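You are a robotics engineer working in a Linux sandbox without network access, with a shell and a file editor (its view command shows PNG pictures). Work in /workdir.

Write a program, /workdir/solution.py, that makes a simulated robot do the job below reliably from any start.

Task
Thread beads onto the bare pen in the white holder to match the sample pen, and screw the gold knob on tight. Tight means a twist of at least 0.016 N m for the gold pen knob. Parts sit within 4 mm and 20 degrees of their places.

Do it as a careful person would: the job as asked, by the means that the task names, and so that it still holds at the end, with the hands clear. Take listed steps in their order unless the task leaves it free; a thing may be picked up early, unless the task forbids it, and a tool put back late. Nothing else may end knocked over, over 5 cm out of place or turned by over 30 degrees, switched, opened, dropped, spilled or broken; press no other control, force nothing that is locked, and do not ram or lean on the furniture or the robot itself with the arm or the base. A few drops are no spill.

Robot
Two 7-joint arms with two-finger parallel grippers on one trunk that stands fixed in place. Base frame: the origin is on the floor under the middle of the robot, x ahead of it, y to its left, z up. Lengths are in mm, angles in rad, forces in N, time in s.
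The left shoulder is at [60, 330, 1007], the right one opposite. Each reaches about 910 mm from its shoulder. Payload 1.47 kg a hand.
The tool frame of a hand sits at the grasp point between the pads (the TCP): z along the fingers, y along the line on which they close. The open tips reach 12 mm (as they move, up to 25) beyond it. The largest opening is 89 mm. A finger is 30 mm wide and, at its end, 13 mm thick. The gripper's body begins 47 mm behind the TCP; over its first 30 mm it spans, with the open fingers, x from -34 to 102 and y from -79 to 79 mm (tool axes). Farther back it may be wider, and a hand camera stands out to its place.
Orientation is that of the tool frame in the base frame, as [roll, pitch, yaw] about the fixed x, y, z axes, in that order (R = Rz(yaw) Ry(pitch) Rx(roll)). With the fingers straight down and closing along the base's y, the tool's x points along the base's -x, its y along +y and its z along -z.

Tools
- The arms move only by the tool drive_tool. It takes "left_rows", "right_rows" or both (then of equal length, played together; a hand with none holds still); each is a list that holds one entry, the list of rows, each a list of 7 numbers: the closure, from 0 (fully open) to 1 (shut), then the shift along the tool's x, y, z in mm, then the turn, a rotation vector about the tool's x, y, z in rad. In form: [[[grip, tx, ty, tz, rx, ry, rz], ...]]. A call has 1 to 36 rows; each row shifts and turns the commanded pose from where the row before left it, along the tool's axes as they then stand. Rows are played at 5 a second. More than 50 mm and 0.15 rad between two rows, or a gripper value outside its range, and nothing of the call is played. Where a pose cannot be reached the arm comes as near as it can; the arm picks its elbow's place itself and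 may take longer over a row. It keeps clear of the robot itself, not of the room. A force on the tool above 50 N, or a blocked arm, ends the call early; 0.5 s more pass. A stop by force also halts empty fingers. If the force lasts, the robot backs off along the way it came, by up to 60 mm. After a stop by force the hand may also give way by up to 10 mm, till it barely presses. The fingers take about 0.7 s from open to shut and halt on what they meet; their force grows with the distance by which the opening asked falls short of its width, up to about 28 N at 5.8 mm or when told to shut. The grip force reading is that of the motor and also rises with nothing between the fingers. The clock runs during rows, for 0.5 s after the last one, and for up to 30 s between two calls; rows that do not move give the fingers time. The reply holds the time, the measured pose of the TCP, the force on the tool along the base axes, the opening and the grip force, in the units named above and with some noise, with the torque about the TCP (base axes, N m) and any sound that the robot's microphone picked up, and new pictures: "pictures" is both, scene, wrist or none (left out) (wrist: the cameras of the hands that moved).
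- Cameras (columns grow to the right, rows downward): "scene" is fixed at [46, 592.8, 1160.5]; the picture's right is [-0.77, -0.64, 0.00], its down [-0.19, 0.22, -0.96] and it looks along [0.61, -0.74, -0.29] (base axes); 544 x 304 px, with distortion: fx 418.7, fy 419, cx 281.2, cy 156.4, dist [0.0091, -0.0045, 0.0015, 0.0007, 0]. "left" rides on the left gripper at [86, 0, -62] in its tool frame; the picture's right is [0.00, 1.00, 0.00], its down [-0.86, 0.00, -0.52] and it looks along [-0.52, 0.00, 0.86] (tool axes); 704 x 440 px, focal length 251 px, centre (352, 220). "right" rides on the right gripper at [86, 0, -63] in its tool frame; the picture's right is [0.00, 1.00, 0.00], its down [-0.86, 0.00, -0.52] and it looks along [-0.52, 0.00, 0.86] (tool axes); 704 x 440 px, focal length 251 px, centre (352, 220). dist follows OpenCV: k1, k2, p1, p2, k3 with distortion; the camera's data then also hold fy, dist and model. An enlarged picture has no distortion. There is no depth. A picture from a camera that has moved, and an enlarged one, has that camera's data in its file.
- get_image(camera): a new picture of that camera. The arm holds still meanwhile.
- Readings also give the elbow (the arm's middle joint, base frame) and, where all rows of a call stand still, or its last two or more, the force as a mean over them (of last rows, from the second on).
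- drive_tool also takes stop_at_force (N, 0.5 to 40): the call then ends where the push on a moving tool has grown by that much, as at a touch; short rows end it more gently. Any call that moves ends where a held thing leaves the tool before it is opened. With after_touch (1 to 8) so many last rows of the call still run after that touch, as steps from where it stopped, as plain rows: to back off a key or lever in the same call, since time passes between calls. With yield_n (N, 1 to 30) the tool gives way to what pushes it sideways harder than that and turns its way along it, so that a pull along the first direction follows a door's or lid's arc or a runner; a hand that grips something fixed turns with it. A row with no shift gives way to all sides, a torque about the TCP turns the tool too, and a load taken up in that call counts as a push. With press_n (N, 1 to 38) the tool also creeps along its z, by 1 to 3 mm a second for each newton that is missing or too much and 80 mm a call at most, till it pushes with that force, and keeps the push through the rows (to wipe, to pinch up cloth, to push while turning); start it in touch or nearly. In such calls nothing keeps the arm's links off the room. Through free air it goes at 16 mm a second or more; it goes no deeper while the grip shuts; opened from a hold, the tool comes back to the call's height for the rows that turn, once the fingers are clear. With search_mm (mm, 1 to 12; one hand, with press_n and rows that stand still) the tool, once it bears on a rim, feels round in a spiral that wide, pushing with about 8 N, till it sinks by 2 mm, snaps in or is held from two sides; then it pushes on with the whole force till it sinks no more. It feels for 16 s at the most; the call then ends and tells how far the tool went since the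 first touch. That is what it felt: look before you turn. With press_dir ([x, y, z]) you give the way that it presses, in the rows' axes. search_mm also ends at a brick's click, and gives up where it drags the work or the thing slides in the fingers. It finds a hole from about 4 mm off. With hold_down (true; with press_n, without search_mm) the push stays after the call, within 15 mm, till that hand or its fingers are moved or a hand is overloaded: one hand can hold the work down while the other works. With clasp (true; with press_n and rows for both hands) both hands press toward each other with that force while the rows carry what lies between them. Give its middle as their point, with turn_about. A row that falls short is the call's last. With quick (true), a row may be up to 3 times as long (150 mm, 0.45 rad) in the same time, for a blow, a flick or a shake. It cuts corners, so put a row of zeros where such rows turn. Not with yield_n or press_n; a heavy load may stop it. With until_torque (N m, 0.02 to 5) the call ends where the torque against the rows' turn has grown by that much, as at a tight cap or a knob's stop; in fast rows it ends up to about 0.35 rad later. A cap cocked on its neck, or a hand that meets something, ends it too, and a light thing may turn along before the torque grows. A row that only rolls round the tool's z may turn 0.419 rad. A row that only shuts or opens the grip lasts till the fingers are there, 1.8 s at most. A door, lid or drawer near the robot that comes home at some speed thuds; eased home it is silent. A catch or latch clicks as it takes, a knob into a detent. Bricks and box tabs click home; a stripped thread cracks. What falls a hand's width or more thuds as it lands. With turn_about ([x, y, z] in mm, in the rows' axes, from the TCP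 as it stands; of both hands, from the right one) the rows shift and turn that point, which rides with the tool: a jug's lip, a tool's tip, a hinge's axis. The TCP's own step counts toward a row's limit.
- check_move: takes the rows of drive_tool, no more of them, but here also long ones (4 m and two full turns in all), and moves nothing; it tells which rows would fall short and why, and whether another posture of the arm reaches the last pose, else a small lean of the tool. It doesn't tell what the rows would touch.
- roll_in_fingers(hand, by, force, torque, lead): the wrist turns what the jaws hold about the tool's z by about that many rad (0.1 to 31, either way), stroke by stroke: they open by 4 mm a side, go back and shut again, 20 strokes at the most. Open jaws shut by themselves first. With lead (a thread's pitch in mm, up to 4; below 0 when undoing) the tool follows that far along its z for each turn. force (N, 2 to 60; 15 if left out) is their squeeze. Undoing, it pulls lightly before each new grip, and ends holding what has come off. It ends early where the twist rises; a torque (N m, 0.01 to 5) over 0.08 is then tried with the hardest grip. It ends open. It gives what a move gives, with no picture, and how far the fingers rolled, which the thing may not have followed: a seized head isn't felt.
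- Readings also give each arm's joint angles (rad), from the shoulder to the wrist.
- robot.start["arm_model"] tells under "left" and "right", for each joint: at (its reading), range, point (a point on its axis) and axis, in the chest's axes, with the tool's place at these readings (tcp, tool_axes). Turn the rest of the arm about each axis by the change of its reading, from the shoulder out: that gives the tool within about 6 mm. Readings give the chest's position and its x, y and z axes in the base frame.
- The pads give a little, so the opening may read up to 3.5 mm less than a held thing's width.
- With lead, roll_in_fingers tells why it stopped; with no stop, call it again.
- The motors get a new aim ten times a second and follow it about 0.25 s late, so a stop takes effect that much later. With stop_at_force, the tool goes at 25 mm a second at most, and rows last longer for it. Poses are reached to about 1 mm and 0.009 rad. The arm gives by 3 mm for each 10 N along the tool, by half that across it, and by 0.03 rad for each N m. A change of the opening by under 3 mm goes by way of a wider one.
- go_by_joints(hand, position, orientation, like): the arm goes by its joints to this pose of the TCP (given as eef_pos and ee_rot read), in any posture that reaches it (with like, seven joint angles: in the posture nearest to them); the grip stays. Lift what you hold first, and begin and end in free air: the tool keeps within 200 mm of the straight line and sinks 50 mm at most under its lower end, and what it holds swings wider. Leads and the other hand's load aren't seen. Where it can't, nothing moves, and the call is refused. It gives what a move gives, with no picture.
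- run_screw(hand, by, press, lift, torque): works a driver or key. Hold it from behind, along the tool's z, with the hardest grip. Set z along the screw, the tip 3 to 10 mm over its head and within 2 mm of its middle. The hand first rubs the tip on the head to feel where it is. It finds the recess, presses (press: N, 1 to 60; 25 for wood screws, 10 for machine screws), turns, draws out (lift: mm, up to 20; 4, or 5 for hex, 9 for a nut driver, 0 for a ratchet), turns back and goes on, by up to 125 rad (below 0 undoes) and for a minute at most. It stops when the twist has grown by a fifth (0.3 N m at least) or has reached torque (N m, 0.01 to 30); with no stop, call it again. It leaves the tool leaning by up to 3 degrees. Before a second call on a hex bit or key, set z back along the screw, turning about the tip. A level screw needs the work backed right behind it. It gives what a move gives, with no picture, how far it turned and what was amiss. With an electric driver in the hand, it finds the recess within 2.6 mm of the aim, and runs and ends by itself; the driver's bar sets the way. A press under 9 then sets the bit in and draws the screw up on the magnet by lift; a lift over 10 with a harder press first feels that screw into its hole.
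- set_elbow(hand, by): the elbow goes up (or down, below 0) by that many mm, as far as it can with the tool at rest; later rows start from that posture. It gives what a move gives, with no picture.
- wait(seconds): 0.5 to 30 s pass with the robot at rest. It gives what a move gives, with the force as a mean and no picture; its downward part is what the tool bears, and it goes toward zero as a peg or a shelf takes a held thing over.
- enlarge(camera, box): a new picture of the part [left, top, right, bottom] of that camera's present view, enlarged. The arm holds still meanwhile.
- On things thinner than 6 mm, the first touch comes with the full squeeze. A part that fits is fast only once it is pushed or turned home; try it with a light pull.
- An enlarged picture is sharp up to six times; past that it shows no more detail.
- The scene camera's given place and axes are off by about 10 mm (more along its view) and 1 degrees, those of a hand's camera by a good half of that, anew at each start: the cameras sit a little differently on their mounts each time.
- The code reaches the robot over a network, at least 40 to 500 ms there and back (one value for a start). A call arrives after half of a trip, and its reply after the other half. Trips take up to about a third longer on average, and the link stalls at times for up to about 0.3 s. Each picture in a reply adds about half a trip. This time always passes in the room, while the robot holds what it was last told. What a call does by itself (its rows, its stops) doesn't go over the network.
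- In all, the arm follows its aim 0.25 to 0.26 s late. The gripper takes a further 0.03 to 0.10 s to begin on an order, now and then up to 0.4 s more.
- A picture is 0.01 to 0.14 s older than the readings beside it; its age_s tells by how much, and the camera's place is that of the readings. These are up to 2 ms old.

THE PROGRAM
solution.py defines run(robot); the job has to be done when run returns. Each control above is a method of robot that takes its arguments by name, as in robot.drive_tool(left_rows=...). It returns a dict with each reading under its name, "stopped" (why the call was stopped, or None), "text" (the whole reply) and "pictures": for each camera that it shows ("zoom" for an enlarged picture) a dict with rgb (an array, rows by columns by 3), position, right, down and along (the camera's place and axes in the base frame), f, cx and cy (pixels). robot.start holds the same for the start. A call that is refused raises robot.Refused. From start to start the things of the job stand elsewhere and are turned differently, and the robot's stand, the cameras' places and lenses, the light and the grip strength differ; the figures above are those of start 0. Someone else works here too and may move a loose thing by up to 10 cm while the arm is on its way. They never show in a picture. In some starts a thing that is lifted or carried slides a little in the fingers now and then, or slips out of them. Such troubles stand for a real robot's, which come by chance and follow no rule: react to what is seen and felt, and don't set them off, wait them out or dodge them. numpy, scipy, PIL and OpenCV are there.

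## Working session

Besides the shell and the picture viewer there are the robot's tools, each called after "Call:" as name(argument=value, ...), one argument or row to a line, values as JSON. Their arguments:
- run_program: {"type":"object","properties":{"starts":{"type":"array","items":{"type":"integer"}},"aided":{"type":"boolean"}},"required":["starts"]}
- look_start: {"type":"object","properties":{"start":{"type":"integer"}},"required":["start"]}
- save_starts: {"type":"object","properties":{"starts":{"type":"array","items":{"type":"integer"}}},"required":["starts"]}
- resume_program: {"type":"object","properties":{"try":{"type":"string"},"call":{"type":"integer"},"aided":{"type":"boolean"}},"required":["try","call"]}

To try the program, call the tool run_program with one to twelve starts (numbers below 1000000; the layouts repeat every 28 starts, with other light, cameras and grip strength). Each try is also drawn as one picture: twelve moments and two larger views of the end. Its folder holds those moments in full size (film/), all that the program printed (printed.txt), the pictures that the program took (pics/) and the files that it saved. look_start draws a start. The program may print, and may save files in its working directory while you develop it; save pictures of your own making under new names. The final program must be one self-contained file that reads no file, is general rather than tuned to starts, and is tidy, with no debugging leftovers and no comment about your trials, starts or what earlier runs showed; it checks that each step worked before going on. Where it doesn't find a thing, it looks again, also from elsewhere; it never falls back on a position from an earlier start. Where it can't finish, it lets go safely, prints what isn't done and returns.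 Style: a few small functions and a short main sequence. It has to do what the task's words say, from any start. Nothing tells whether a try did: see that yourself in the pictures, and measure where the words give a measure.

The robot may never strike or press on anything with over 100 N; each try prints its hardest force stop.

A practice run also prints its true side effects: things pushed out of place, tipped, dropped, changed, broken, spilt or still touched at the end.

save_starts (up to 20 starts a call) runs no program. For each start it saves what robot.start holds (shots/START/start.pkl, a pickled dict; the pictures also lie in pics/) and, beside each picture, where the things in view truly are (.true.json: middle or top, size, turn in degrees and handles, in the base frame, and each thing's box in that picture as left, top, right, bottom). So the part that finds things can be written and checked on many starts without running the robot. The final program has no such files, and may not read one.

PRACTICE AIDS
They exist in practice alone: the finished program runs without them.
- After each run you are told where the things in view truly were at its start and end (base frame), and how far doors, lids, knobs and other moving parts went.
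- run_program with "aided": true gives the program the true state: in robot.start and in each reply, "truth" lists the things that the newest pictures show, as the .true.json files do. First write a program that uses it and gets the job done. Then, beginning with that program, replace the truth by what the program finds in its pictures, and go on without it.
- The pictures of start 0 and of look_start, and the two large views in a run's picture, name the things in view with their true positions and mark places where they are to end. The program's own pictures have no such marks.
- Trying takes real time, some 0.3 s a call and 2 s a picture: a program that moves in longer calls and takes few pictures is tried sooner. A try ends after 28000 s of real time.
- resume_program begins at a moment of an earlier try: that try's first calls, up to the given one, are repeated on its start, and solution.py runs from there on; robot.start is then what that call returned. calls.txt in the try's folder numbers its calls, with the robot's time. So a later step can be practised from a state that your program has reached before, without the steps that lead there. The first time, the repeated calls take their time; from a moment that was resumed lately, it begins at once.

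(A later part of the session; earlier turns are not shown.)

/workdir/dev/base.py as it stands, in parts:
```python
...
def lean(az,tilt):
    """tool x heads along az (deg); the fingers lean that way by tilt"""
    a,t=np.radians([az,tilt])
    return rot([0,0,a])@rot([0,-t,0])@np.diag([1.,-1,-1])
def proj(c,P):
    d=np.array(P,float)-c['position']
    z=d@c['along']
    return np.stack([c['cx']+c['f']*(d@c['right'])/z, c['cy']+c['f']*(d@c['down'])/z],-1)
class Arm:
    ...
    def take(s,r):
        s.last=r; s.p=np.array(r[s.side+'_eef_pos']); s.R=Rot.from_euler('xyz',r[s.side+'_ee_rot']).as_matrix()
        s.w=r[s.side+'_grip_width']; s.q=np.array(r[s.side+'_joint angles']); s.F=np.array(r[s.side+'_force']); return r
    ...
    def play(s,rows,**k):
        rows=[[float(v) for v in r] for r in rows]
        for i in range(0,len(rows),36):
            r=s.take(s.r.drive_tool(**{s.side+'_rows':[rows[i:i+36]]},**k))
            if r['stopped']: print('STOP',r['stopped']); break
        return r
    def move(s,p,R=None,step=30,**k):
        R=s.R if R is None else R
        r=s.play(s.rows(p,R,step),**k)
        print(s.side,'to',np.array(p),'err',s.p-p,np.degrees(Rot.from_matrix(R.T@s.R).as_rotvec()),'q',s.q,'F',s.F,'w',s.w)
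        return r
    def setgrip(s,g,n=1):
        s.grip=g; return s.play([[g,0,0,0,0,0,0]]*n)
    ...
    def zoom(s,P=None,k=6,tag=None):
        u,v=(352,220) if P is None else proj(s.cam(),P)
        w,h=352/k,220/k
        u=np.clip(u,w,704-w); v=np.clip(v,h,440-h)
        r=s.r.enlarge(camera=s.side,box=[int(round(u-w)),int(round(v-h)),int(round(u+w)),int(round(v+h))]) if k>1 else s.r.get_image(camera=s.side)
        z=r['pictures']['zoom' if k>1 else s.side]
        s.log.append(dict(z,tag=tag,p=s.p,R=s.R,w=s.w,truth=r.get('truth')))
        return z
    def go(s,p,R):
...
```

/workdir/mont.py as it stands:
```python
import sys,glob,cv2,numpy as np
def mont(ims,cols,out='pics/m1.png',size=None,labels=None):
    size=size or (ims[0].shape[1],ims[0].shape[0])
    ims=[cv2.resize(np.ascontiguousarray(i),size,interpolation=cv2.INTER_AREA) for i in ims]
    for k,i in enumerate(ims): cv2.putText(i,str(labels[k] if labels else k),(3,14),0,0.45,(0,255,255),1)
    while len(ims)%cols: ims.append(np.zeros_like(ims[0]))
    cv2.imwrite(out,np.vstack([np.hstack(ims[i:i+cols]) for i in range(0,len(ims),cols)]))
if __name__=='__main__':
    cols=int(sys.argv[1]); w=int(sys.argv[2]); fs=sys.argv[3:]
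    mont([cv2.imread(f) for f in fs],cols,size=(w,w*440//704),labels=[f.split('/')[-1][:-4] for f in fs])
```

View /workdir/pics/m1.png

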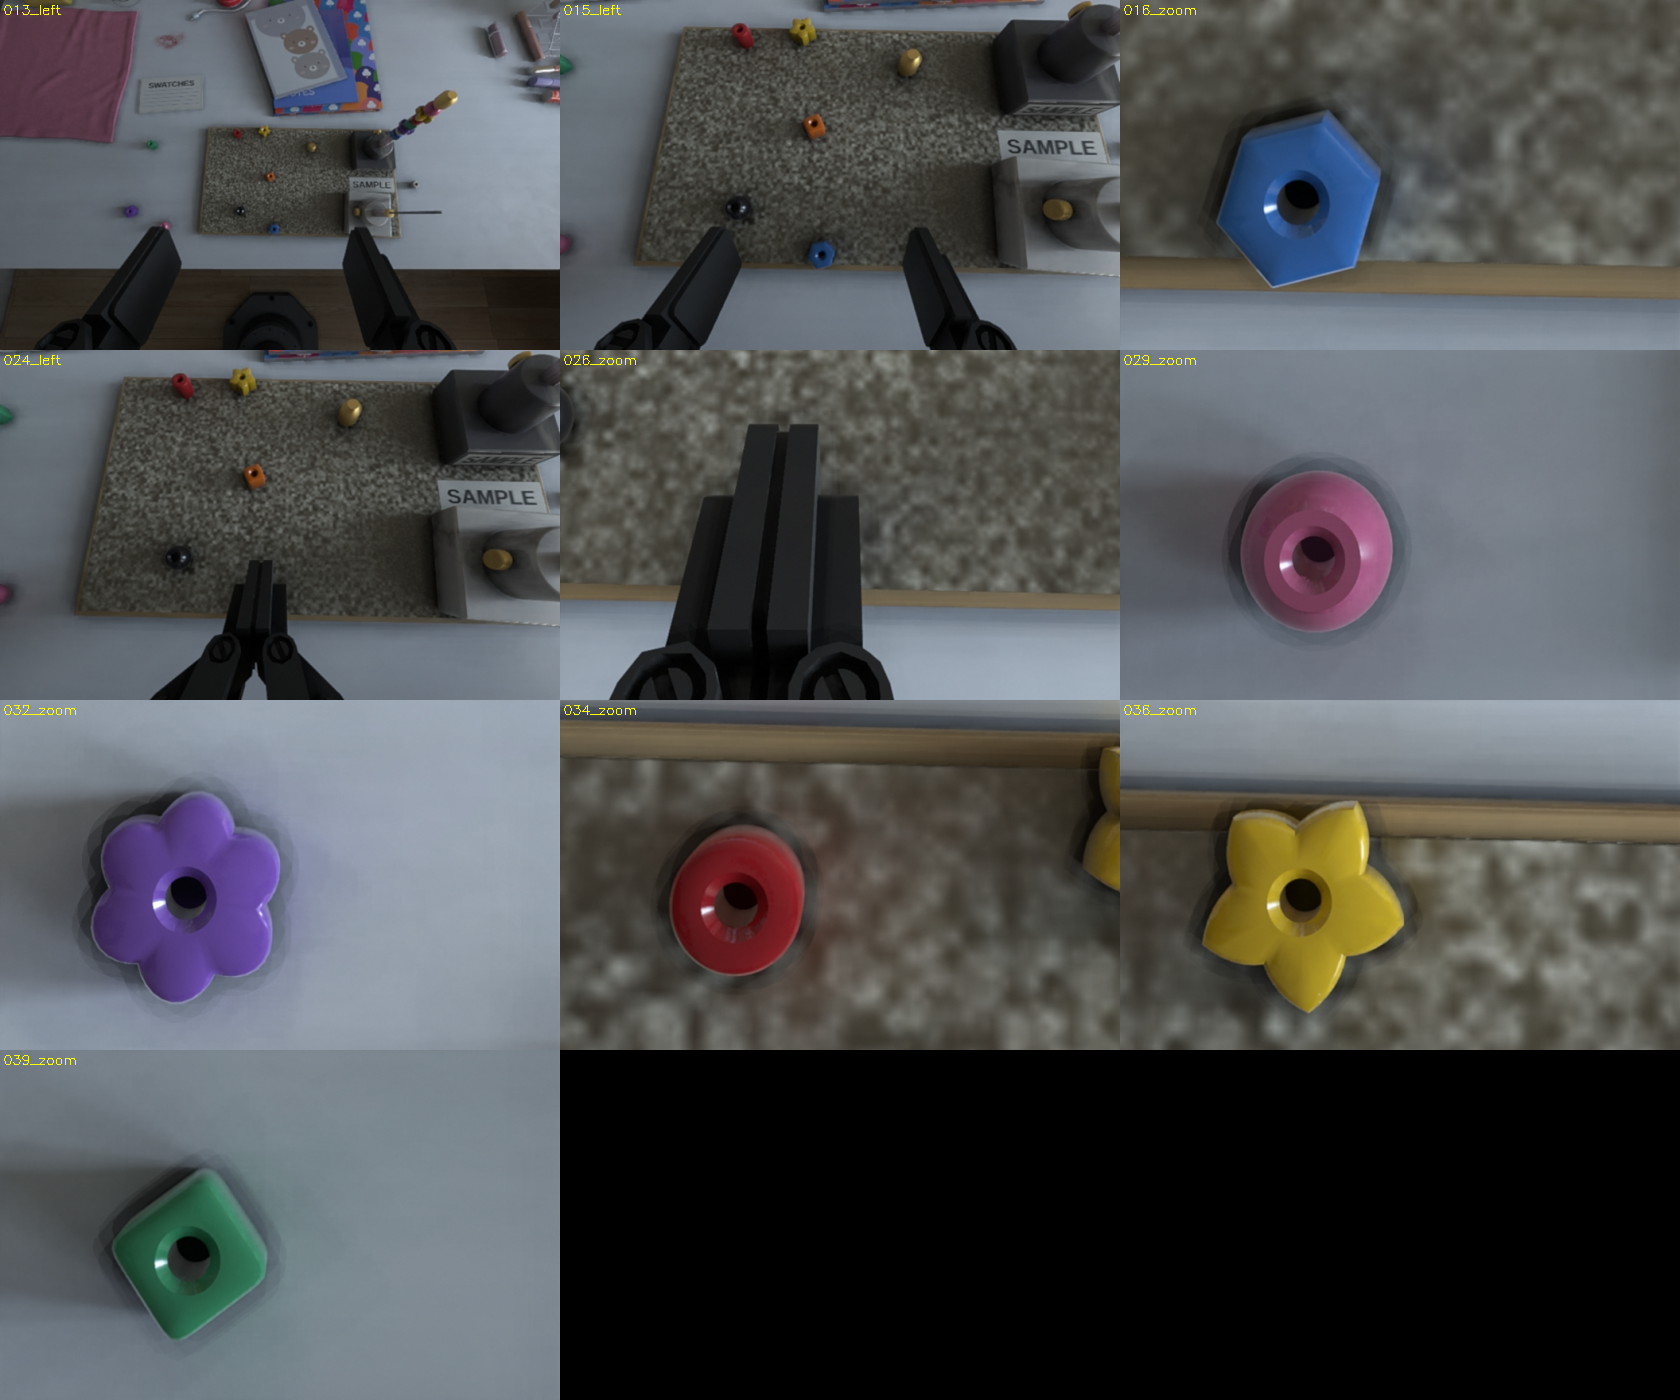

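```bash
cd /workdir; cat > dev/e2.py <<'E'
def run(robot):
    T={t['name']:t for t in robot.start['truth']}
    L=Arm(robot,'left'); Rr=Arm(robot,'right')
    L.go([560,120,1000],lean(0,0)); Rr.go([560,-330,1000],lean(90,59))
    def show(tag,r): print(tag,L.p,np.degrees(Rot.from_matrix(lean(0,0).T@L.R).as_rotvec()),r['time_s'],L.F)
    for i in range(3): show('zero',L.play([[0,0,0,0,0,0,0]]))
    for i in range(2): show('wait',L.take(robot.wait(seconds=1)))
    for i in range(5): show('x.05',L.play([[0,.05,0,0,0,0,0]]))
    for i in range(5): show('x.3',L.play([[0,.3,0,0,0,0,0]]))
    for i in range(5): show('z1',L.play([[0,0,0,1,0,0,0]]))
    for i in range(5): show('z-1x4',L.play([[0,0,0,-1,0,0,0]]*4))
    for i in range(5): show('z1x4 force',L.play([[0,0,0,1,0,0,0]]*4,stop_at_force=2))
    for i in range(6): show('z+-20',L.play([[0,0,0,20*(-1)**i,0,0,0]]))
    for i in range(6): show('z+-20 hold',L.play([[0,0,0,20*(-1)**i,0,0,0]]+[[0]*7]*5))
    for i in range(3): show('zero',L.play([[0,0,0,0,0,0,0]]*5))
    print(L.last['text'])
    Rr.zoom(None,1)
    Rr.go([560,-250,1100],lean(90,110))
    for az in (0,-90):
      L.go([560,120,1000],lean(az,0))
      for g in (0,0.65,0.83):
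        L.setgrip(g)
        z=Rr.zoom(L.p+[0,0,90],1.6,tag=dict(p=L.p,R=L.R,w=L.w))
        if g: z=Rr.zoom(L.p+[0,0,20],4,tag=dict(p=L.p,R=L.R,w=L.w))
    pickle.dump(Rr.log,open('log.pkl','wb'))
E
cat dev/base.py dev/e2.py > solution.py
```

```text
(no output)
```

Call:
run_program(
  starts=[4],
  aided=true,
)

```text
start 4: the program crashed; ended at 59 s after 49 calls; force stops 0; side effects: none; picture: runs/007_start4/film.png
truly, at the start (base frame, mm): bare pen stand middle [669.0, 4.0, 844.0], turned -89.0 degrees; blue hexagon bead middle [581.0, -14.0, 763.0], turned 19.0 degrees; white round bead middle [605.0, -218.0, 756.0], turned 177.0 degrees; purple flower bead middle [719.0, 270.0, 754.0], turned -43.0 degrees; green cube bead middle [573.0, 293.0, 756.0], turned -154.0 degrees; red barrel bead middle [726.0, 13.0, 764.0], turned -5.0 degrees; yellow star bead middle [531.0, -11.0, 754.0], turned 1.0 degrees; pink round bead middle [742.0, 181.0, 765.0], turned -47.0 degrees; gold pen knob middle [547.0, 114.0, 759.0], turned 98.0 degrees; black round bead middle [607.0, 126.0, 765.0], turned -66.0 degrees; orange cube bead middle [669.0, 77.0, 764.0], turned 26.0 degrees; swatch card middle [850.0, 273.0, 751.0], turned -86.0 degrees; cream bead board middle [668.0, 24.0, 754.0], turned -89.0 degrees; finished sample pen middle [723.0, -105.0, 849.0], turned -89.0 degrees; top left drawer middle [728.0, 440.0, 624.0], slid to 0.0 (shut 0.0, open 360.0)
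truly, at the end (base frame, mm): bare pen stand middle [669.0, 4.0, 844.0], turned -89.0 degrees; blue hexagon bead middle [581.0, -14.0, 763.0], turned 19.0 degrees; white round bead middle [605.0, -218.0, 756.0], turned 177.0 degrees; purple flower bead middle [719.0, 270.0, 754.0], turned -43.0 degrees; green cube bead middle [573.0, 293.0, 756.0], turned -154.0 degrees; red barrel bead middle [726.0, 13.0, 764.0], turned -5.0 degrees; yellow star bead middle [531.0, -11.0, 754.0], turned 1.0 degrees; pink round bead middle [742.0, 181.0, 765.0], turned -47.0 degrees; gold pen knob middle [547.0, 114.0, 759.0], turned 98.0 degrees; black round bead middle [607.0, 126.0, 765.0], turned -66.0 degrees; orange cube bead middle [669.0, 77.0, 764.0], turned 26.0 degrees; cream bead board middle [668.0, 24.0, 754.0], turned -89.0 degrees; finished sample pen middle [723.0, -105.0, 849.0], turned -89.0 degrees; swatch card middle [850.0, 273.0, 751.0], turned -86.0 degrees
truly, parts that move: top left drawer slides from 0 (shut) to 360 (open) mm: 0 at the start, 0 to 0 on the way, 0 at the end
[ 0.03  0.11 -0.17] 43.3 [ 0.2  0.1 -0.5]
z+-20 hold [560.3 120.4 974.8] [ 0.03  0.11 -0.17] 45.0 [ 0.7  0.2 -0.1]
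z+-20 hold [559.3 119.9 994.9] [ 0.03  0.11 -0.17] 46.8 [ 0.8  0.2 -0.7]
z+-20 hold [560.7 120.8 974.8] [ 0.03  0.11 -0.17] 48.6 [ 0.1 -0.2  0.1]
z+-20 hold [561.6 120.3 994.9] [ 0.03  0.11 -0.17] 50.4 [-0.5 -1.  -1. ]
z+-20 hold [561.4 119.5 975.9] [ 0.03  0.11 -0.17] 52.2 [0.3 0.4 0.2]
z+-20 hold [561.3 119.8 995.8] [ 0.03  0.11 -0.17] 54.0 [-0.2 -0.4  0.1]
zero [561.3 119.8 995.9] [ 0.03  0.11 -0.17] 55.5 [-0.1 -0.6  1.4]
zero [561.3 119.8 995.9] [ 0.03  0.11 -0.17] 57.1 [-0.5 -0.8 -0.5]
zero [561.3 119.8 995.9] [ 0.03  0.11 -0.17] 58.7 [-0.2  0.4  0. ]
time_s: 58.7
left_eef_pos: [561.3, 119.8, 995.9]
left_ee_rot: [-3.141, -0.002, 0.003]
left_force: [-0.2, 0.4, 0.0]
left_mean force: [0.1, 0.12, -0.05]
left_moment: [-0.02, -0.01, -0.01]
left_grip_width: 88.7
left_gripper_force: 0.0
left_joint angles: [0.408, 0.23, -0.012, 1.672, 0.003, 1.237, 0.4]
left_elbow: [168.9, 284.5, 1280.7]
right_eef_pos: [559.7, -329.8, 999.8]
right_ee_rot: [3.136, -1.028, 1.581]
right_force: [0.5, -0.3, -0.4]
right_mean force: [-0.09, -0.13, 0.15]
right_moment: [0.01, 0.02, -0.01]
right_grip_width: 88.6
right_gripper_force: 0.1
right_joint angles: [-0.752, 0.342, 0.408, 1.78, 0.81, 1.527, -2.162]
right_elbow: [177.0, -413.8, 1267.4]
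left joints allow a turn about the tool's z of: [3.491, -2.618]
chest position: [-0.2, -0.0, 1007.1]
chest axes: [[1.0, 0.0, 0.0], [0.0, 1.0, 0.0], [0.0, 0.0, 1.0]]
Traceback (most recent call last):
  File "solution.py", line 75, in run
    Rr.go([560,-250,1100],lean(90,110))
    ~~~~~^^^^^^^^^^^^^^^^^^^^^^^^^^^^^^
  File "solution.py", line 55, in go
    r=s.take(s.r.go_by_joints(hand=s.side,position=[float(v) for v in p],orientation=[float(v) for v in Rot.from_matrix(R).as_euler('xyz')],like=[float(v) for v in like]))
             ~~~~~~~~~~~~~~~~^^^^^^^^^^^^^^^^^^^^^^^^^^^^^^^^^^^^^^^^^^^^^^^^^^^^^^^^^^^^^^^^^^^^^^^^^^^^^^^^^^^^^^^^^^^^^^^^^^^^^^^^^^^^^^^^^^^^^^^^^^^^^^^^^^^^^^^^^^^^^
Refused: it found no way there; nothing moved
```

```bash
cd /workdir; d=$(ls -d runs/*/ | tail -1); head -52 $d/printed.txt; python3 mont.py 3 560 $(ls $d/pics/*.png | grep -v 000_)
```

```text
left go [ 560  120 1000] err [-0.1  0.4 -0.5] [ 0.03  0.11 -0.17] q [ 0.42  0.22 -0.03  1.67  0.01  1.25  0.4 ] like [0.4 0.3 0.  1.5 0.  0.8 0.4] 4.1 [169.7, 285.9, 1280.8]
right go [ 560 -330 1000] err [-0.4 -0.2  0.2] [ 0.02 -0.1  -0.27] q [-0.75  0.34  0.41  1.78  0.81  1.53 -2.16] like [ 0.   -0.3   0.    1.5   0.    0.8  -1.57] 7.4 [177.0, -413.8, 1267.4]
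zero [ 559.7  120.  1000.1] [ 0.03  0.11 -0.17] 8.2 [-1.1  0.5  0. ]
zero [ 559.7  120.  1000.1] [ 0.03  0.11 -0.17] 9.0 [-0.1 -0.4 -0.2]
zero [ 559.7  120.  1000.1] [ 0.03  0.11 -0.17] 9.8 [ 0.3 -0.2  0.1]
wait [ 559.7  120.  1000.1] [ 0.03  0.11 -0.17] 11.4 [-0.1 -0.2 -0.8]
wait [ 559.7  120.  1000.1] [ 0.03  0.11 -0.17] 13.0 [ 0.  -0.1 -0.1]
x.05 [ 559.7  120.  1000.1] [ 0.03  0.11 -0.17] 13.8 [-0.2  0.1 -0.6]
x.05 [ 559.7  120.  1000.1] [ 0.03  0.11 -0.17] 14.5 [0.2 0.8 0.7]
x.05 [ 559.7  120.  1000.1] [ 0.03  0.11 -0.17] 15.3 [-0.2  1.2 -0.2]
x.05 [560.6 120.8 998.9] [ 0.03  0.11 -0.17] 16.1 [-0.5  0.   0.3]
x.05 [560.5 120.8 999. ] [ 0.03  0.11 -0.17] 16.9 [ 0.7 -0.7  0. ]
x.3 [560.5 120.8 999. ] [ 0.03  0.11 -0.17] 17.6 [0.5 0.1 0.1]
x.3 [ 561.2  119.9 1000. ] [ 0.03  0.11 -0.17] 18.4 [-0.1 -0.3  0. ]
x.3 [ 561.2  119.9 1000. ] [ 0.03  0.11 -0.17] 19.2 [ 0.7 -0.8 -0.4]
x.3 [ 561.9  120.8 1000.3] [ 0.03  0.11 -0.17] 20.0 [0.3 0.2 0.4]
x.3 [ 561.8  120.7 1000.2] [ 0.03  0.11 -0.17] 20.8 [-0.1 -0.4 -0.1]
z1 [561.8 120.7 999.2] [ 0.03  0.11 -0.17] 21.6 [ 0.4 -0.9  0.1]
z1 [561.8 120.7 998. ] [ 0.03  0.11 -0.17] 22.4 [0.1 0.3 0.3]
z1 [561.7 120.6 996.9] [ 0.03  0.11 -0.17] 23.1 [ 0.1  0.4 -0.2]
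z1 [561.7 120.6 995.9] [ 0.03  0.11 -0.17] 23.9 [-0.2  0.5 -0.1]
z1 [561.8 120.8 994.8] [ 0.03  0.11 -0.17] 24.7 [-1.3 -0.1  0.4]
z-1x4 [561.3 119.8 998.8] [ 0.03  0.11 -0.17] 26.1 [ 0.2  0.5 -0.1]
z-1x4 [ 561.5  119.7 1002.1] [ 0.03  0.11 -0.17] 27.5 [ 0.9 -0.2  1.2]
z-1x4 [ 561.7  119.7 1007.3] [ 0.03  0.11 -0.17] 28.9 [-0.2 -0.1  0.3]
z-1x4 [ 561.3  120.5 1011.4] [ 0.03  0.11 -0.17] 30.3 [ 0.  -0.2 -0.7]
z-1x4 [ 561.5  120.1 1015.3] [ 0.03  0.11 -0.17] 31.6 [ 0.6 -0.4  0.3]
z1x4 force [ 562.   119.7 1011.6] [ 0.03  0.11 -0.17] 33.0 [-0.6  0.1  0.4]
z1x4 force [ 562.8  120.2 1007.1] [ 0.03  0.11 -0.17] 34.4 [-0.2 -0.5 -0.5]
z1x4 force [ 562.4  120.3 1003.7] [ 0.03  0.11 -0.17] 35.8 [ 0.5 -0.8 -0.2]
z1x4 force [561.9 119.5 999.5] [ 0.03  0.11 -0.17] 37.2 [-0.1 -0.8  0.2]
z1x4 force [561.9 119.6 994.9] [ 0.03  0.11 -0.17] 38.6 [-0.2 -0.1  0.5]
z+-20 [562.6 120.2 975.7] [-0.09  0.23 -0.17] 39.4 [ 0.5 -0.9 -0.2]
z+-20 [562.  119.1 993.8] [ 0.03  0.11 -0.17] 40.2 [ 0.4  0.9 -0.6]
z+-20 [562.6 120.3 975.6] [-0.09  0.23 -0.17] 40.9 [ 0.4 -0.3  0.8]
z+-20 [562.8 119.7 993.6] [ 0.03  0.11 -0.17] 41.7 [-0.3 -0.2 -0.1]
z+-20 [562.4 120.  975.6] [-0.09  0.23 -0.17] 42.5 [-0.3  0.3  0.4]
z+-20 [560.7 121.4 994.1] [ 0.03  0.11 -0.17] 43.3 [ 0.2  0.1 -0.5]
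z+-20 hold [560.3 120.4 974.8] [ 0.03  0.11 -0.17] 45.0 [ 0.7  0.2 -0.1]
z+-20 hold [559.3 119.9 994.9] [ 0.03  0.11 -0.17] 46.8 [ 0.8  0.2 -0.7]
z+-20 hold [560.7 120.8 974.8] [ 0.03  0.11 -0.17] 48.6 [ 0.1 -0.2  0.1]
z+-20 hold [561.6 120.3 994.9] [ 0.03  0.11 -0.17] 50.4 [-0.5 -1.  -1. ]
z+-20 hold [561.4 119.5 975.9] [ 0.03  0.11 -0.17] 52.2 [0.3 0.4 0.2]
z+-20 hold [561.3 119.8 995.8] [ 0.03  0.11 -0.17] 54.0 [-0.2 -0.4  0.1]
zero [561.3 119.8 995.9] [ 0.03  0.11 -0.17] 55.5 [-0.1 -0.6  1.4]
zero [561.3 119.8 995.9] [ 0.03  0.11 -0.17] 57.1 [-0.5 -0.8 -0.5]
zero [561.3 119.8 995.9] [ 0.03  0.11 -0.17] 58.7 [-0.2  0.4  0. ]
time_s: 58.7
left_eef_pos: [561.3, 119.8, 995.9]
left_ee_rot: [-3.141, -0.002, 0.003]
left_force: [-0.2, 0.4, 0.0]
left_mean force: [0.1, 0.12, -0.05]
```

View /workdir/pics/m1.png

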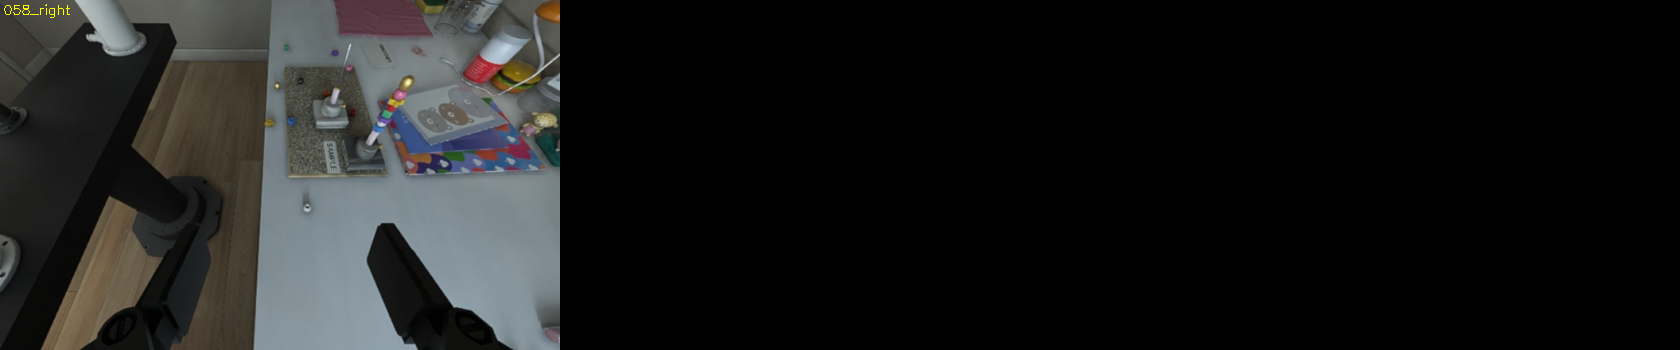

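```bash
cd /workdir; cat > dev/e2.py <<'E'
def run(robot):
    L=Arm(robot,'left'); Rr=Arm(robot,'right')
    L.go([560,120,1000],lean(0,0))
    np.set_printoptions(precision=3)
    def show(tag,r): print(tag,L.p,r['left_ee_rot'],L.q)
    for i in range(24): show('x.2',L.play([[0,.2,0,0,0,0,0]]))
    for i in range(16): show('y.25',L.play([[0,0,.25,0,0,0,0]]))
    for i in range(16): show('z.5',L.play([[0,0,0,.5,0,0,0]]))
    for i in range(10): show('z1',L.play([[0,0,0,1,0,0,0]]))
    for i in range(10): show('z2',L.play([[0,0,0,2,0,0,0]]))
    for i in range(8): show('z-1.5',L.play([[0,0,0,-1.5,0,0,0]]))
    for i in range(8): show('x+-1.2',L.play([[0,1.2*(-1)**i,0,0,0,0,0]]))
    for i in range(6): show('r.002',L.play([[0,0,0,0,0,0,.002]]))
    Rr.go([500,-250,1000],lean(70,59))
    Rr.move([500,-230,1040],lean(80,90))
    for az in (0,-90):
      L.go([560,120,1000],lean(az,0))
      for g in (0,0.65,0.83):
        L.setgrip(g)
        z=Rr.zoom(L.p+[0,0,120],1.5,tag=dict(p=L.p,R=L.R,w=L.w))
        if g: z=Rr.zoom(L.p+[0,0,20],4,tag=dict(p=L.p,R=L.R,w=L.w))
    pickle.dump(Rr.log,open('log.pkl','wb'))
E
cat dev/base.py dev/e2.py > solution.py
```

```text
(no output)
```

Call:
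run_program(
  starts=[4],
)

```text
start 4: the program ran to its end; ended at 97 s after 119 calls; force stops 0; side effects: none; picture: runs/008_start4/film.png
truly, at the start (base frame, mm): bare pen stand middle [669.0, 4.0, 844.0], turned -89.0 degrees; blue hexagon bead middle [581.0, -14.0, 763.0], turned 19.0 degrees; white round bead middle [605.0, -218.0, 756.0], turned 177.0 degrees; purple flower bead middle [719.0, 270.0, 754.0], turned -43.0 degrees; green cube bead middle [573.0, 293.0, 756.0], turned -154.0 degrees; red barrel bead middle [726.0, 13.0, 764.0], turned -5.0 degrees; yellow star bead middle [531.0, -11.0, 754.0], turned 1.0 degrees; pink round bead middle [742.0, 181.0, 765.0], turned -47.0 degrees; gold pen knob middle [547.0, 114.0, 759.0], turned 98.0 degrees; black round bead middle [607.0, 126.0, 765.0], turned -66.0 degrees; orange cube bead middle [669.0, 77.0, 764.0], turned 26.0 degrees; swatch card middle [850.0, 273.0, 751.0], turned -86.0 degrees; cream bead board middle [668.0, 24.0, 754.0], turned -89.0 degrees; finished sample pen middle [723.0, -105.0, 849.0], turned -89.0 degrees; top left drawer middle [728.0, 440.0, 624.0], slid to 0.0 (shut 0.0, open 360.0)
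truly, at the end (base frame, mm): bare pen stand middle [669.0, 4.0, 844.0], turned -89.0 degrees; blue hexagon bead middle [581.0, -14.0, 763.0], turned 19.0 degrees; white round bead middle [605.0, -218.0, 756.0], turned 177.0 degrees; purple flower bead middle [719.0, 270.0, 754.0], turned -43.0 degrees; green cube bead middle [573.0, 293.0, 756.0], turned -154.0 degrees; red barrel bead middle [726.0, 13.0, 764.0], turned -5.0 degrees; yellow star bead middle [531.0, -11.0, 754.0], turned 1.0 degrees; pink round bead middle [742.0, 181.0, 765.0], turned -47.0 degrees; gold pen knob middle [547.0, 114.0, 759.0], turned 98.0 degrees; black round bead middle [607.0, 126.0, 765.0], turned -66.0 degrees; orange cube bead middle [669.0, 77.0, 764.0], turned 26.0 degrees; cream bead board middle [668.0, 24.0, 754.0], turned -89.0 degrees; finished sample pen middle [723.0, -105.0, 849.0], turned -89.0 degrees; swatch card middle [850.0, 273.0, 751.0], turned -86.0 degrees
truly, parts that move: top left drawer slides from 0 (shut) to 360 (open) mm: 0 at the start, 0 to 0 on the way, 0 at the end
  0.007  1.173  0.398]
z-1.5 [564.6 117.4 971.6] [-3.141, -0.002, 0.003] [ 0.421  0.255 -0.024  1.707  0.007  1.176  0.398]
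z-1.5 [565.1 116.7 973. ] [-3.141, -0.004, 0.003] [ 0.421  0.257 -0.023  1.702  0.007  1.182  0.4  ]
z-1.5 [564.8 117.  974.3] [-3.141, -0.002, 0.003] [ 0.421  0.257 -0.023  1.698  0.005  1.185  0.4  ]
x+-1.2 [565.6 117.5 974.2] [-3.141, -0.002, 0.003] [ 0.419  0.257 -0.024  1.696  0.007  1.185  0.398]
x+-1.2 [564.6 116.5 975. ] [-3.141, -0.002, 0.003] [ 0.421  0.255 -0.023  1.698  0.005  1.187  0.4  ]
x+-1.2 [565.7 117.3 974.1] [-3.141, -0.002, 0.003] [ 0.419  0.257 -0.024  1.696  0.007  1.185  0.398]
x+-1.2 [566.  117.1 974.2] [-3.141, -0.002, 0.003] [ 0.419  0.258 -0.024  1.695  0.007  1.185  0.398]
x+-1.2 [566.  117.1 974.2] [-3.141, -0.002, 0.003] [ 0.419  0.258 -0.024  1.695  0.007  1.185  0.398]
x+-1.2 [566.  117.1 974.2] [-3.141, -0.002, 0.003] [ 0.419  0.258 -0.024  1.695  0.007  1.185  0.398]
x+-1.2 [566.  117.1 974.2] [-3.141, -0.002, 0.003] [ 0.419  0.258 -0.024  1.695  0.007  1.185  0.398]
x+-1.2 [565.  116.4 974.2] [-3.141, -0.002, 0.003] [ 0.421  0.257 -0.023  1.696  0.005  1.185  0.4  ]
r.002 [564.9 116.3 974.2] [-3.141, -0.002, 0.003] [ 0.421  0.257 -0.023  1.696  0.005  1.185  0.4  ]
r.002 [566.  117.1 974. ] [3.141, -0.002, -0.005] [ 0.419  0.258 -0.023  1.695  0.005  1.185  0.389]
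r.002 [566. 117. 974.] [3.141, -0.002, -0.005] [ 0.419  0.258 -0.023  1.695  0.005  1.185  0.389]
r.002 [565.  116.4 974.3] [3.141, -0.002, -0.005] [ 0.419  0.257 -0.023  1.696  0.005  1.185  0.391]
r.002 [565.  116.4 974.3] [3.141, -0.002, -0.005] [ 0.419  0.257 -0.023  1.696  0.005  1.185  0.391]
r.002 [564.6 116.9 974.2] [3.142, -0.002, -0.014] [ 0.419  0.255 -0.021  1.7    0.005  1.183  0.382]
right go [ 500 -250 1000] err [-0.1 -0.4  0.2] [-0.109  0.187  0.256] q [ 0.726 -0.291 -0.895  2.409  1.012  0.983 -2.012] like [ 0.18  -0.3    0.     1.5    0.     0.8   -1.042] 83.3 [47.1, -395.6, 1296.2]
right to [ 500 -230 1040] err [1.3 0.6 0.1] [ 0.066 -0.221 -0.164] q [ 0.719  0.229 -1.147  2.283  1.529  1.885 -2.414] F [ 0.5 -0.1 -0.6] w 88.6
left go [ 560  120 1000] err [-0.2  0.2  0.1] [-0.034  0.    -0.115] q [ 0.417  0.225 -0.023  1.665  0.005  1.251  0.396] like [0.398 0.3   0.    1.5   0.    0.8   0.398] 85.9 [168.5, 283.9, 1278.1]
left go [ 560  120 1000] err [-0.3 -0.1  0.2] [0.091 0.    0.012] q [ 0.358  0.223  0.045  1.667 -0.01   1.25  -1.166] like [ 0.398  0.3    0.     1.5    0.     0.8   -1.173] 92.1 [169.2, 285.2, 1281.7]
```

```bash
cd /workdir; d=$(ls -d runs/*/ | tail -1); head -75 $d/printed.txt; python3 mont.py 3 560 $(ls $d/pics/*.png | grep -v 000_)
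```

```text
left go [ 560  120 1000] err [-0.1  0.4 -0.5] [ 0.03  0.11 -0.17] q [ 0.42  0.22 -0.03  1.67  0.01  1.25  0.4 ] like [0.4 0.3 0.  1.5 0.  0.8 0.4] 4.1 [169.7, 285.9, 1280.8]
x.2 [ 560.4  119.3 1000.1] [-3.141, -0.002, 0.003] [ 0.422  0.227 -0.028  1.663  0.007  1.25   0.398]
x.2 [ 561.1  120.1 1000.2] [-3.141, -0.002, 0.003] [ 0.422  0.227 -0.028  1.662  0.007  1.25   0.396]
x.2 [ 561.2  120.  1000.2] [-3.141, -0.002, 0.003] [ 0.422  0.229 -0.028  1.662  0.007  1.25   0.396]
x.2 [ 561.2  120.  1000.2] [-3.141, -0.002, 0.003] [ 0.422  0.229 -0.028  1.662  0.007  1.25   0.396]
x.2 [ 561.2  120.  1000.2] [-3.141, -0.002, 0.003] [ 0.422  0.229 -0.028  1.662  0.007  1.25   0.396]
x.2 [ 561.2  120.  1000.2] [-3.141, -0.002, 0.003] [ 0.422  0.229 -0.028  1.662  0.007  1.25   0.396]
x.2 [560.9 120.  999.2] [-3.141, -0.002, 0.003] [ 0.422  0.229 -0.028  1.665  0.007  1.248  0.396]
x.2 [561.7 120.7 999. ] [-3.141, -0.002, 0.003] [ 0.421  0.229 -0.028  1.663  0.007  1.248  0.394]
x.2 [561.8 120.7 999. ] [-3.141, -0.002, 0.003] [ 0.421  0.23  -0.028  1.663  0.007  1.248  0.394]
x.2 [ 561.9  120.8 1000.3] [-3.141, -0.002, 0.003] [ 0.421  0.229 -0.028  1.66   0.007  1.25   0.394]
x.2 [ 562.7  119.7 1000.3] [-3.141, -0.002, 0.003] [ 0.421  0.232 -0.028  1.656  0.007  1.251  0.394]
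x.2 [ 562.7  119.8 1000.2] [-3.141, -0.002, 0.003] [ 0.421  0.232 -0.028  1.656  0.007  1.251  0.394]
x.2 [ 562.7  119.8 1000.3] [-3.141, -0.002, 0.003] [ 0.421  0.232 -0.028  1.656  0.007  1.251  0.394]
x.2 [ 563.3  120.7 1000.2] [-3.141, -0.002, 0.003] [ 0.419  0.234 -0.03   1.655  0.007  1.251  0.393]
x.2 [ 563.2  120.6 1000.1] [-3.141, -0.002, 0.003] [ 0.419  0.234 -0.028  1.655  0.007  1.251  0.393]
x.2 [ 563.2  120.6 1000.2] [-3.141, -0.002, 0.003] [ 0.419  0.234 -0.028  1.655  0.007  1.251  0.393]
x.2 [ 563.2  120.6 1000.2] [-3.141, -0.002, 0.003] [ 0.419  0.234 -0.028  1.655  0.007  1.251  0.393]
x.2 [ 563.2  120.6 1000.2] [-3.141, -0.002, 0.003] [ 0.419  0.234 -0.028  1.655  0.007  1.251  0.393]
x.2 [ 563.2  120.6 1000.2] [-3.141, -0.002, 0.003] [ 0.419  0.234 -0.028  1.655  0.007  1.251  0.393]
x.2 [ 564.   119.9 1000.3] [-3.141, -0.002, 0.003] [ 0.421  0.237 -0.028  1.649  0.007  1.253  0.394]
x.2 [ 564.   120.  1000.2] [-3.141, -0.002, 0.003] [ 0.421  0.237 -0.028  1.649  0.007  1.253  0.394]
x.2 [ 564.   120.  1000.3] [-3.141, -0.002, 0.003] [ 0.421  0.237 -0.028  1.649  0.007  1.253  0.394]
x.2 [ 564.8  120.6 1000.4] [-3.141, -0.002, 0.003] [ 0.419  0.239 -0.03   1.648  0.007  1.253  0.393]
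x.2 [ 564.8  119.  1000.1] [-3.141, -0.002, 0.003] [ 0.421  0.241 -0.028  1.644  0.007  1.255  0.394]
y.25 [ 564.8  119.1 1000.1] [-3.141, -0.002, 0.003] [ 0.421  0.241 -0.028  1.644  0.007  1.253  0.394]
y.25 [ 564.8  119.1 1000.1] [-3.141, -0.002, 0.003] [ 0.421  0.241 -0.028  1.646  0.007  1.253  0.394]
y.25 [ 564.8  119.1 1000.1] [-3.141, -0.002, 0.003] [ 0.421  0.241 -0.028  1.646  0.007  1.253  0.394]
y.25 [ 564.8  119.1 1000.1] [-3.141, -0.002, 0.003] [ 0.421  0.241 -0.028  1.644  0.007  1.253  0.394]
y.25 [ 564.8  119.1 1000.1] [-3.141, -0.002, 0.003] [ 0.421  0.241 -0.028  1.644  0.007  1.253  0.394]
y.25 [ 565.4  118.4 1000.1] [-3.141, -0.002, 0.003] [ 0.421  0.244 -0.028  1.641  0.007  1.255  0.396]
y.25 [ 565.4  118.5 1000.2] [-3.141, -0.002, 0.003] [ 0.421  0.244 -0.028  1.641  0.007  1.255  0.396]
y.25 [ 565.4  118.5 1000.2] [-3.141, -0.002, 0.003] [ 0.421  0.244 -0.028  1.641  0.007  1.255  0.396]
y.25 [ 565.4  118.5 1000.2] [-3.141, -0.002, 0.003] [ 0.421  0.244 -0.028  1.641  0.007  1.255  0.396]
y.25 [ 564.6  117.6 1000.1] [-3.141, -0.002, 0.003] [ 0.422  0.243 -0.026  1.642  0.007  1.255  0.398]
y.25 [ 564.7  117.7 1000.1] [-3.141, -0.002, 0.003] [ 0.422  0.243 -0.026  1.642  0.007  1.255  0.398]
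y.25 [ 563.9  117.  1000.3] [-3.141, -0.002, 0.003] [ 0.422  0.241 -0.026  1.644  0.007  1.253  0.4  ]
y.25 [ 563.9  117.1 1000.3] [-3.141, -0.002, 0.003] [ 0.422  0.241 -0.026  1.644  0.007  1.255  0.4  ]
y.25 [ 564.9  117.8 1000.3] [-3.141, -0.002, 0.003] [ 0.422  0.243 -0.026  1.642  0.007  1.255  0.398]
y.25 [ 563.9  117.1 1000.2] [-3.141, -0.002, 0.003] [ 0.422  0.241 -0.026  1.644  0.007  1.255  0.4  ]
y.25 [ 564.5  116.4 1000.4] [-3.141, -0.002, 0.003] [ 0.424  0.244 -0.026  1.639  0.007  1.255  0.4  ]
z.5 [ 564.6  116.4 1000.4] [-3.141, -0.002, 0.003] [ 0.424  0.244 -0.026  1.641  0.007  1.255  0.4  ]
z.5 [564.9 116.3 999.2] [-3.141, -0.002, 0.003] [ 0.424  0.244 -0.026  1.642  0.007  1.253  0.4  ]
z.5 [565.3 116.9 998. ] [-3.141, -0.002, 0.003] [ 0.422  0.246 -0.026  1.642  0.007  1.25   0.398]
z.5 [564.7 116.4 998.1] [-3.141, -0.002, 0.003] [ 0.424  0.244 -0.026  1.646  0.007  1.25   0.4  ]
z.5 [564.7 116.5 998.2] [-3.141, -0.002, 0.003] [ 0.422  0.244 -0.026  1.646  0.007  1.25   0.4  ]
z.5 [564.7 116.5 998.1] [-3.141, -0.002, 0.003] [ 0.422  0.244 -0.026  1.646  0.007  1.25   0.4  ]
z.5 [565.5 117.2 996.9] [-3.141, -0.002, 0.003] [ 0.422  0.246 -0.026  1.646  0.007  1.248  0.398]
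z.5 [564.8 116.3 997.1] [-3.141, -0.002, 0.003] [ 0.422  0.244 -0.026  1.648  0.007  1.246  0.4  ]
z.5 [564.5 116.2 995.9] [-3.141, -0.002, 0.003] [ 0.422  0.246 -0.026  1.651  0.007  1.244  0.4  ]
z.5 [564.2 116.4 994.8] [-3.141, -0.002, 0.003] [ 0.422  0.246 -0.026  1.653  0.007  1.241  0.4  ]
z.5 [565.2 117.  993.6] [-3.141, -0.002, 0.003] [ 0.422  0.248 -0.026  1.655  0.007  1.239  0.398]
z.5 [565.1 116.8 993.5] [-3.141, -0.002, 0.003] [ 0.422  0.248 -0.026  1.655  0.007  1.237  0.398]
z.5 [565.1 116.8 993.6] [-3.141, -0.002, 0.003] [ 0.422  0.248 -0.026  1.655  0.007  1.237  0.398]
z.5 [565.1 117.  992.6] [-3.141, -0.002, 0.003] [ 0.422  0.248 -0.026  1.656  0.007  1.236  0.398]
z.5 [564.4 116.3 992.7] [-3.141, -0.002, 0.003] [ 0.424  0.246 -0.024  1.66   0.007  1.234  0.4  ]
z.5 [565.1 116.9 991.9] [-3.141, -0.002, 0.003] [ 0.422  0.248 -0.026  1.66   0.007  1.232  0.398]
z1 [565.1 117.1 990.8] [-3.141, -0.002, 0.003] [ 0.422  0.248 -0.026  1.662  0.007  1.229  0.398]
z1 [565.  116.7 989.3] [-3.141, -0.002, 0.003] [ 0.422  0.248 -0.026  1.665  0.007  1.227  0.398]
z1 [564.4 116.3 988.5] [-3.141, -0.002, 0.003] [ 0.422  0.248 -0.024  1.669  0.007  1.223  0.4  ]
z1 [564.4 116.4 988.6] [-3.141, -0.002, 0.003] [ 0.422  0.248 -0.024  1.669  0.007  1.223  0.4  ]
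z1 [564.4 116.3 986.5] [-3.141, -0.002, 0.003] [ 0.422  0.248 -0.024  1.674  0.007  1.218  0.4  ]
z1 [564.3 116.3 985.4] [-3.141, -0.002, 0.003] [ 0.422  0.25  -0.024  1.676  0.007  1.215  0.4  ]
z1 [564.  116.5 984.2] [-3.141, -0.002, 0.003] [ 0.422  0.25  -0.024  1.679  0.007  1.211  0.4  ]
z1 [564.  116.4 984.2] [-3.141, -0.002, 0.003] [ 0.422  0.25  -0.024  1.679  0.007  1.211  0.4  ]
z1 [564.4 116.2 983.2] [-3.141, -0.002, 0.003] [ 0.422  0.25  -0.024  1.681  0.007  1.21   0.4  ]
z1 [564.9 116.8 982. ] [-3.141, -0.002, 0.003] [ 0.422  0.251 -0.024  1.682  0.007  1.206  0.4  ]
z2 [564.5 116.3 979.8] [-3.141, -0.002, 0.003] [ 0.422  0.253 -0.024  1.688  0.007  1.199  0.4  ]
z2 [564.4 116.4 977.5] [-3.141, -0.002, 0.003] [ 0.422  0.253 -0.024  1.691  0.007  1.194  0.4  ]
z2 [565.5 117.3 975.9] [-3.141, -0.002, 0.003] [ 0.421  0.257 -0.024  1.695  0.007  1.189  0.398]
z2 [565.5 117.  974.2] [-3.141, -0.002, 0.003] [ 0.421  0.257 -0.024  1.696  0.007  1.185  0.398]
z2 [565.1 116.9 971.8] [-3.141, -0.002, 0.003] [ 0.421  0.258 -0.024  1.702  0.007  1.18   0.398]
z2 [565.1 116.7 970.1] [-3.141, -0.002, 0.003] [ 0.421  0.258 -0.024  1.707  0.007  1.175  0.398]
z2 [565.2 117.  968.1] [-3.141, -0.002, 0.003] [ 0.421  0.26  -0.024  1.71   0.007  1.169  0.398]
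z2 [565.2 117.  965.9] [-3.141, -0.002, 0.003] [ 0.421  0.262 -0.024  1.716  0.007  1.162  0.398]
```

View /workdir/pics/m1.png

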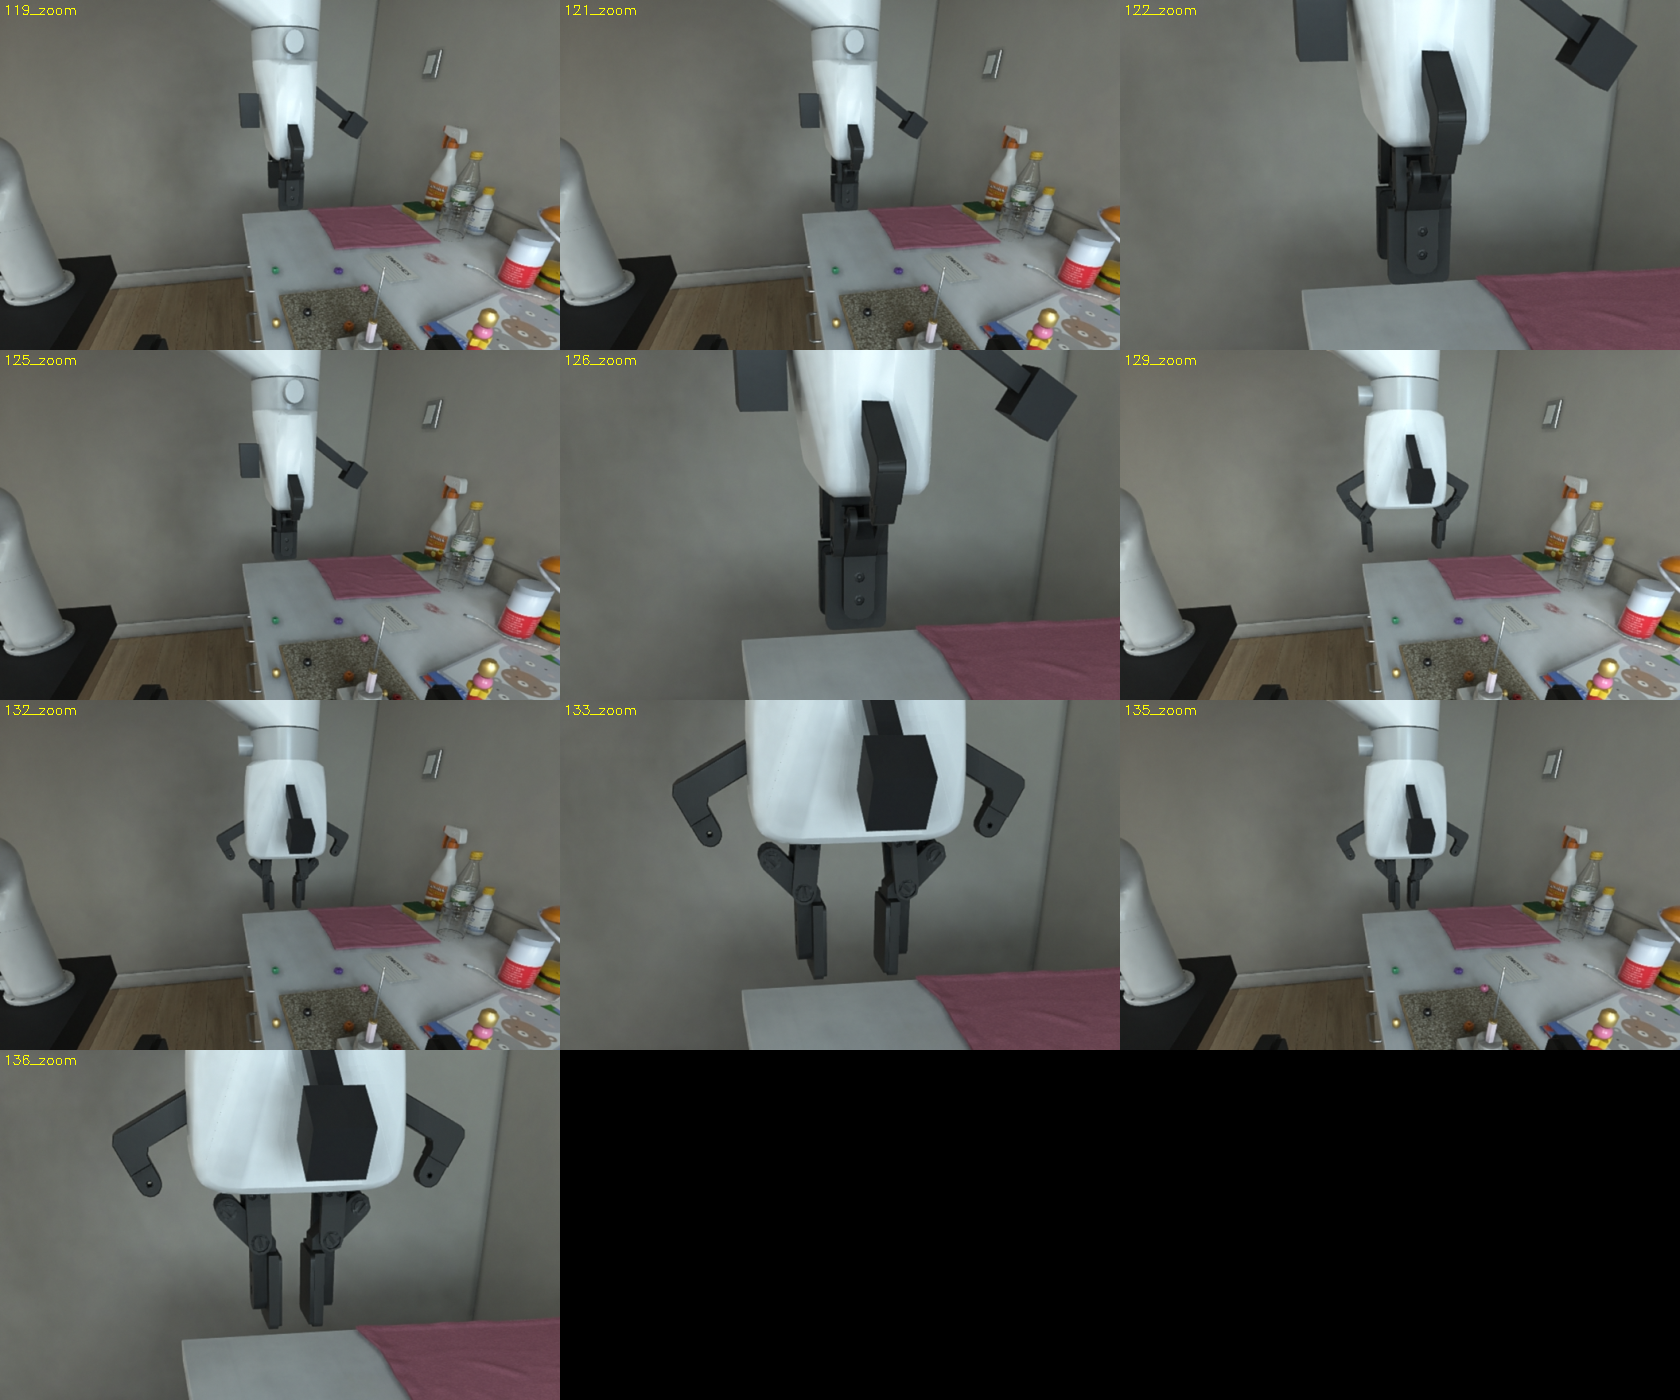

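```bash
cd /workdir; cat > g.py <<'E'
import pickle,sys; sys.path.insert(0,'dev')
from base import *
log=pickle.load(open('runs/008_start4/log.pkl','rb'))
out=[]
for i,ax in ((3,0),(4,0),(8,1),(9,1)):
    z=log[i]; t=z['tag']; k=2.2 if i in(3,8) else 2.2
    im=cv2.resize(z['rgb'],None,fx=k,fy=k,interpolation=cv2.INTER_CUBIC)
    im=np.clip((im/255.)**0.6*255,0,255).astype(np.uint8)
    def P(a,b):
        v=np.zeros(3); v[ax]=a; v[2]=b
        return tuple(int(x) for x in proj(z,t['p']+t['R']@v)*k)
    st=20
    for a in range(-120,121,st): cv2.line(im,P(a,-260),P(a,40),(255,255,0) if a else (255,0,0),1); cv2.putText(im,str(a),P(a,48),0,0.35,(255,0,255))
    for b in range(-260,41,st): cv2.line(im,P(-120,b),P(120,b),(255,255,0) if b else (255,0,0),1); cv2.putText(im,str(b),P(-120,b),0,0.4,(255,0,255))
    out.append(im[:800,380:1200] if i in (3,8) else im[:800,350:1170])
cv2.imwrite('pics/m1.png',np.vstack([np.hstack(out[:2]),np.hstack(out[2:])])[:,:,::-1])
E
python3 g.py
```

```text
(no output)
```

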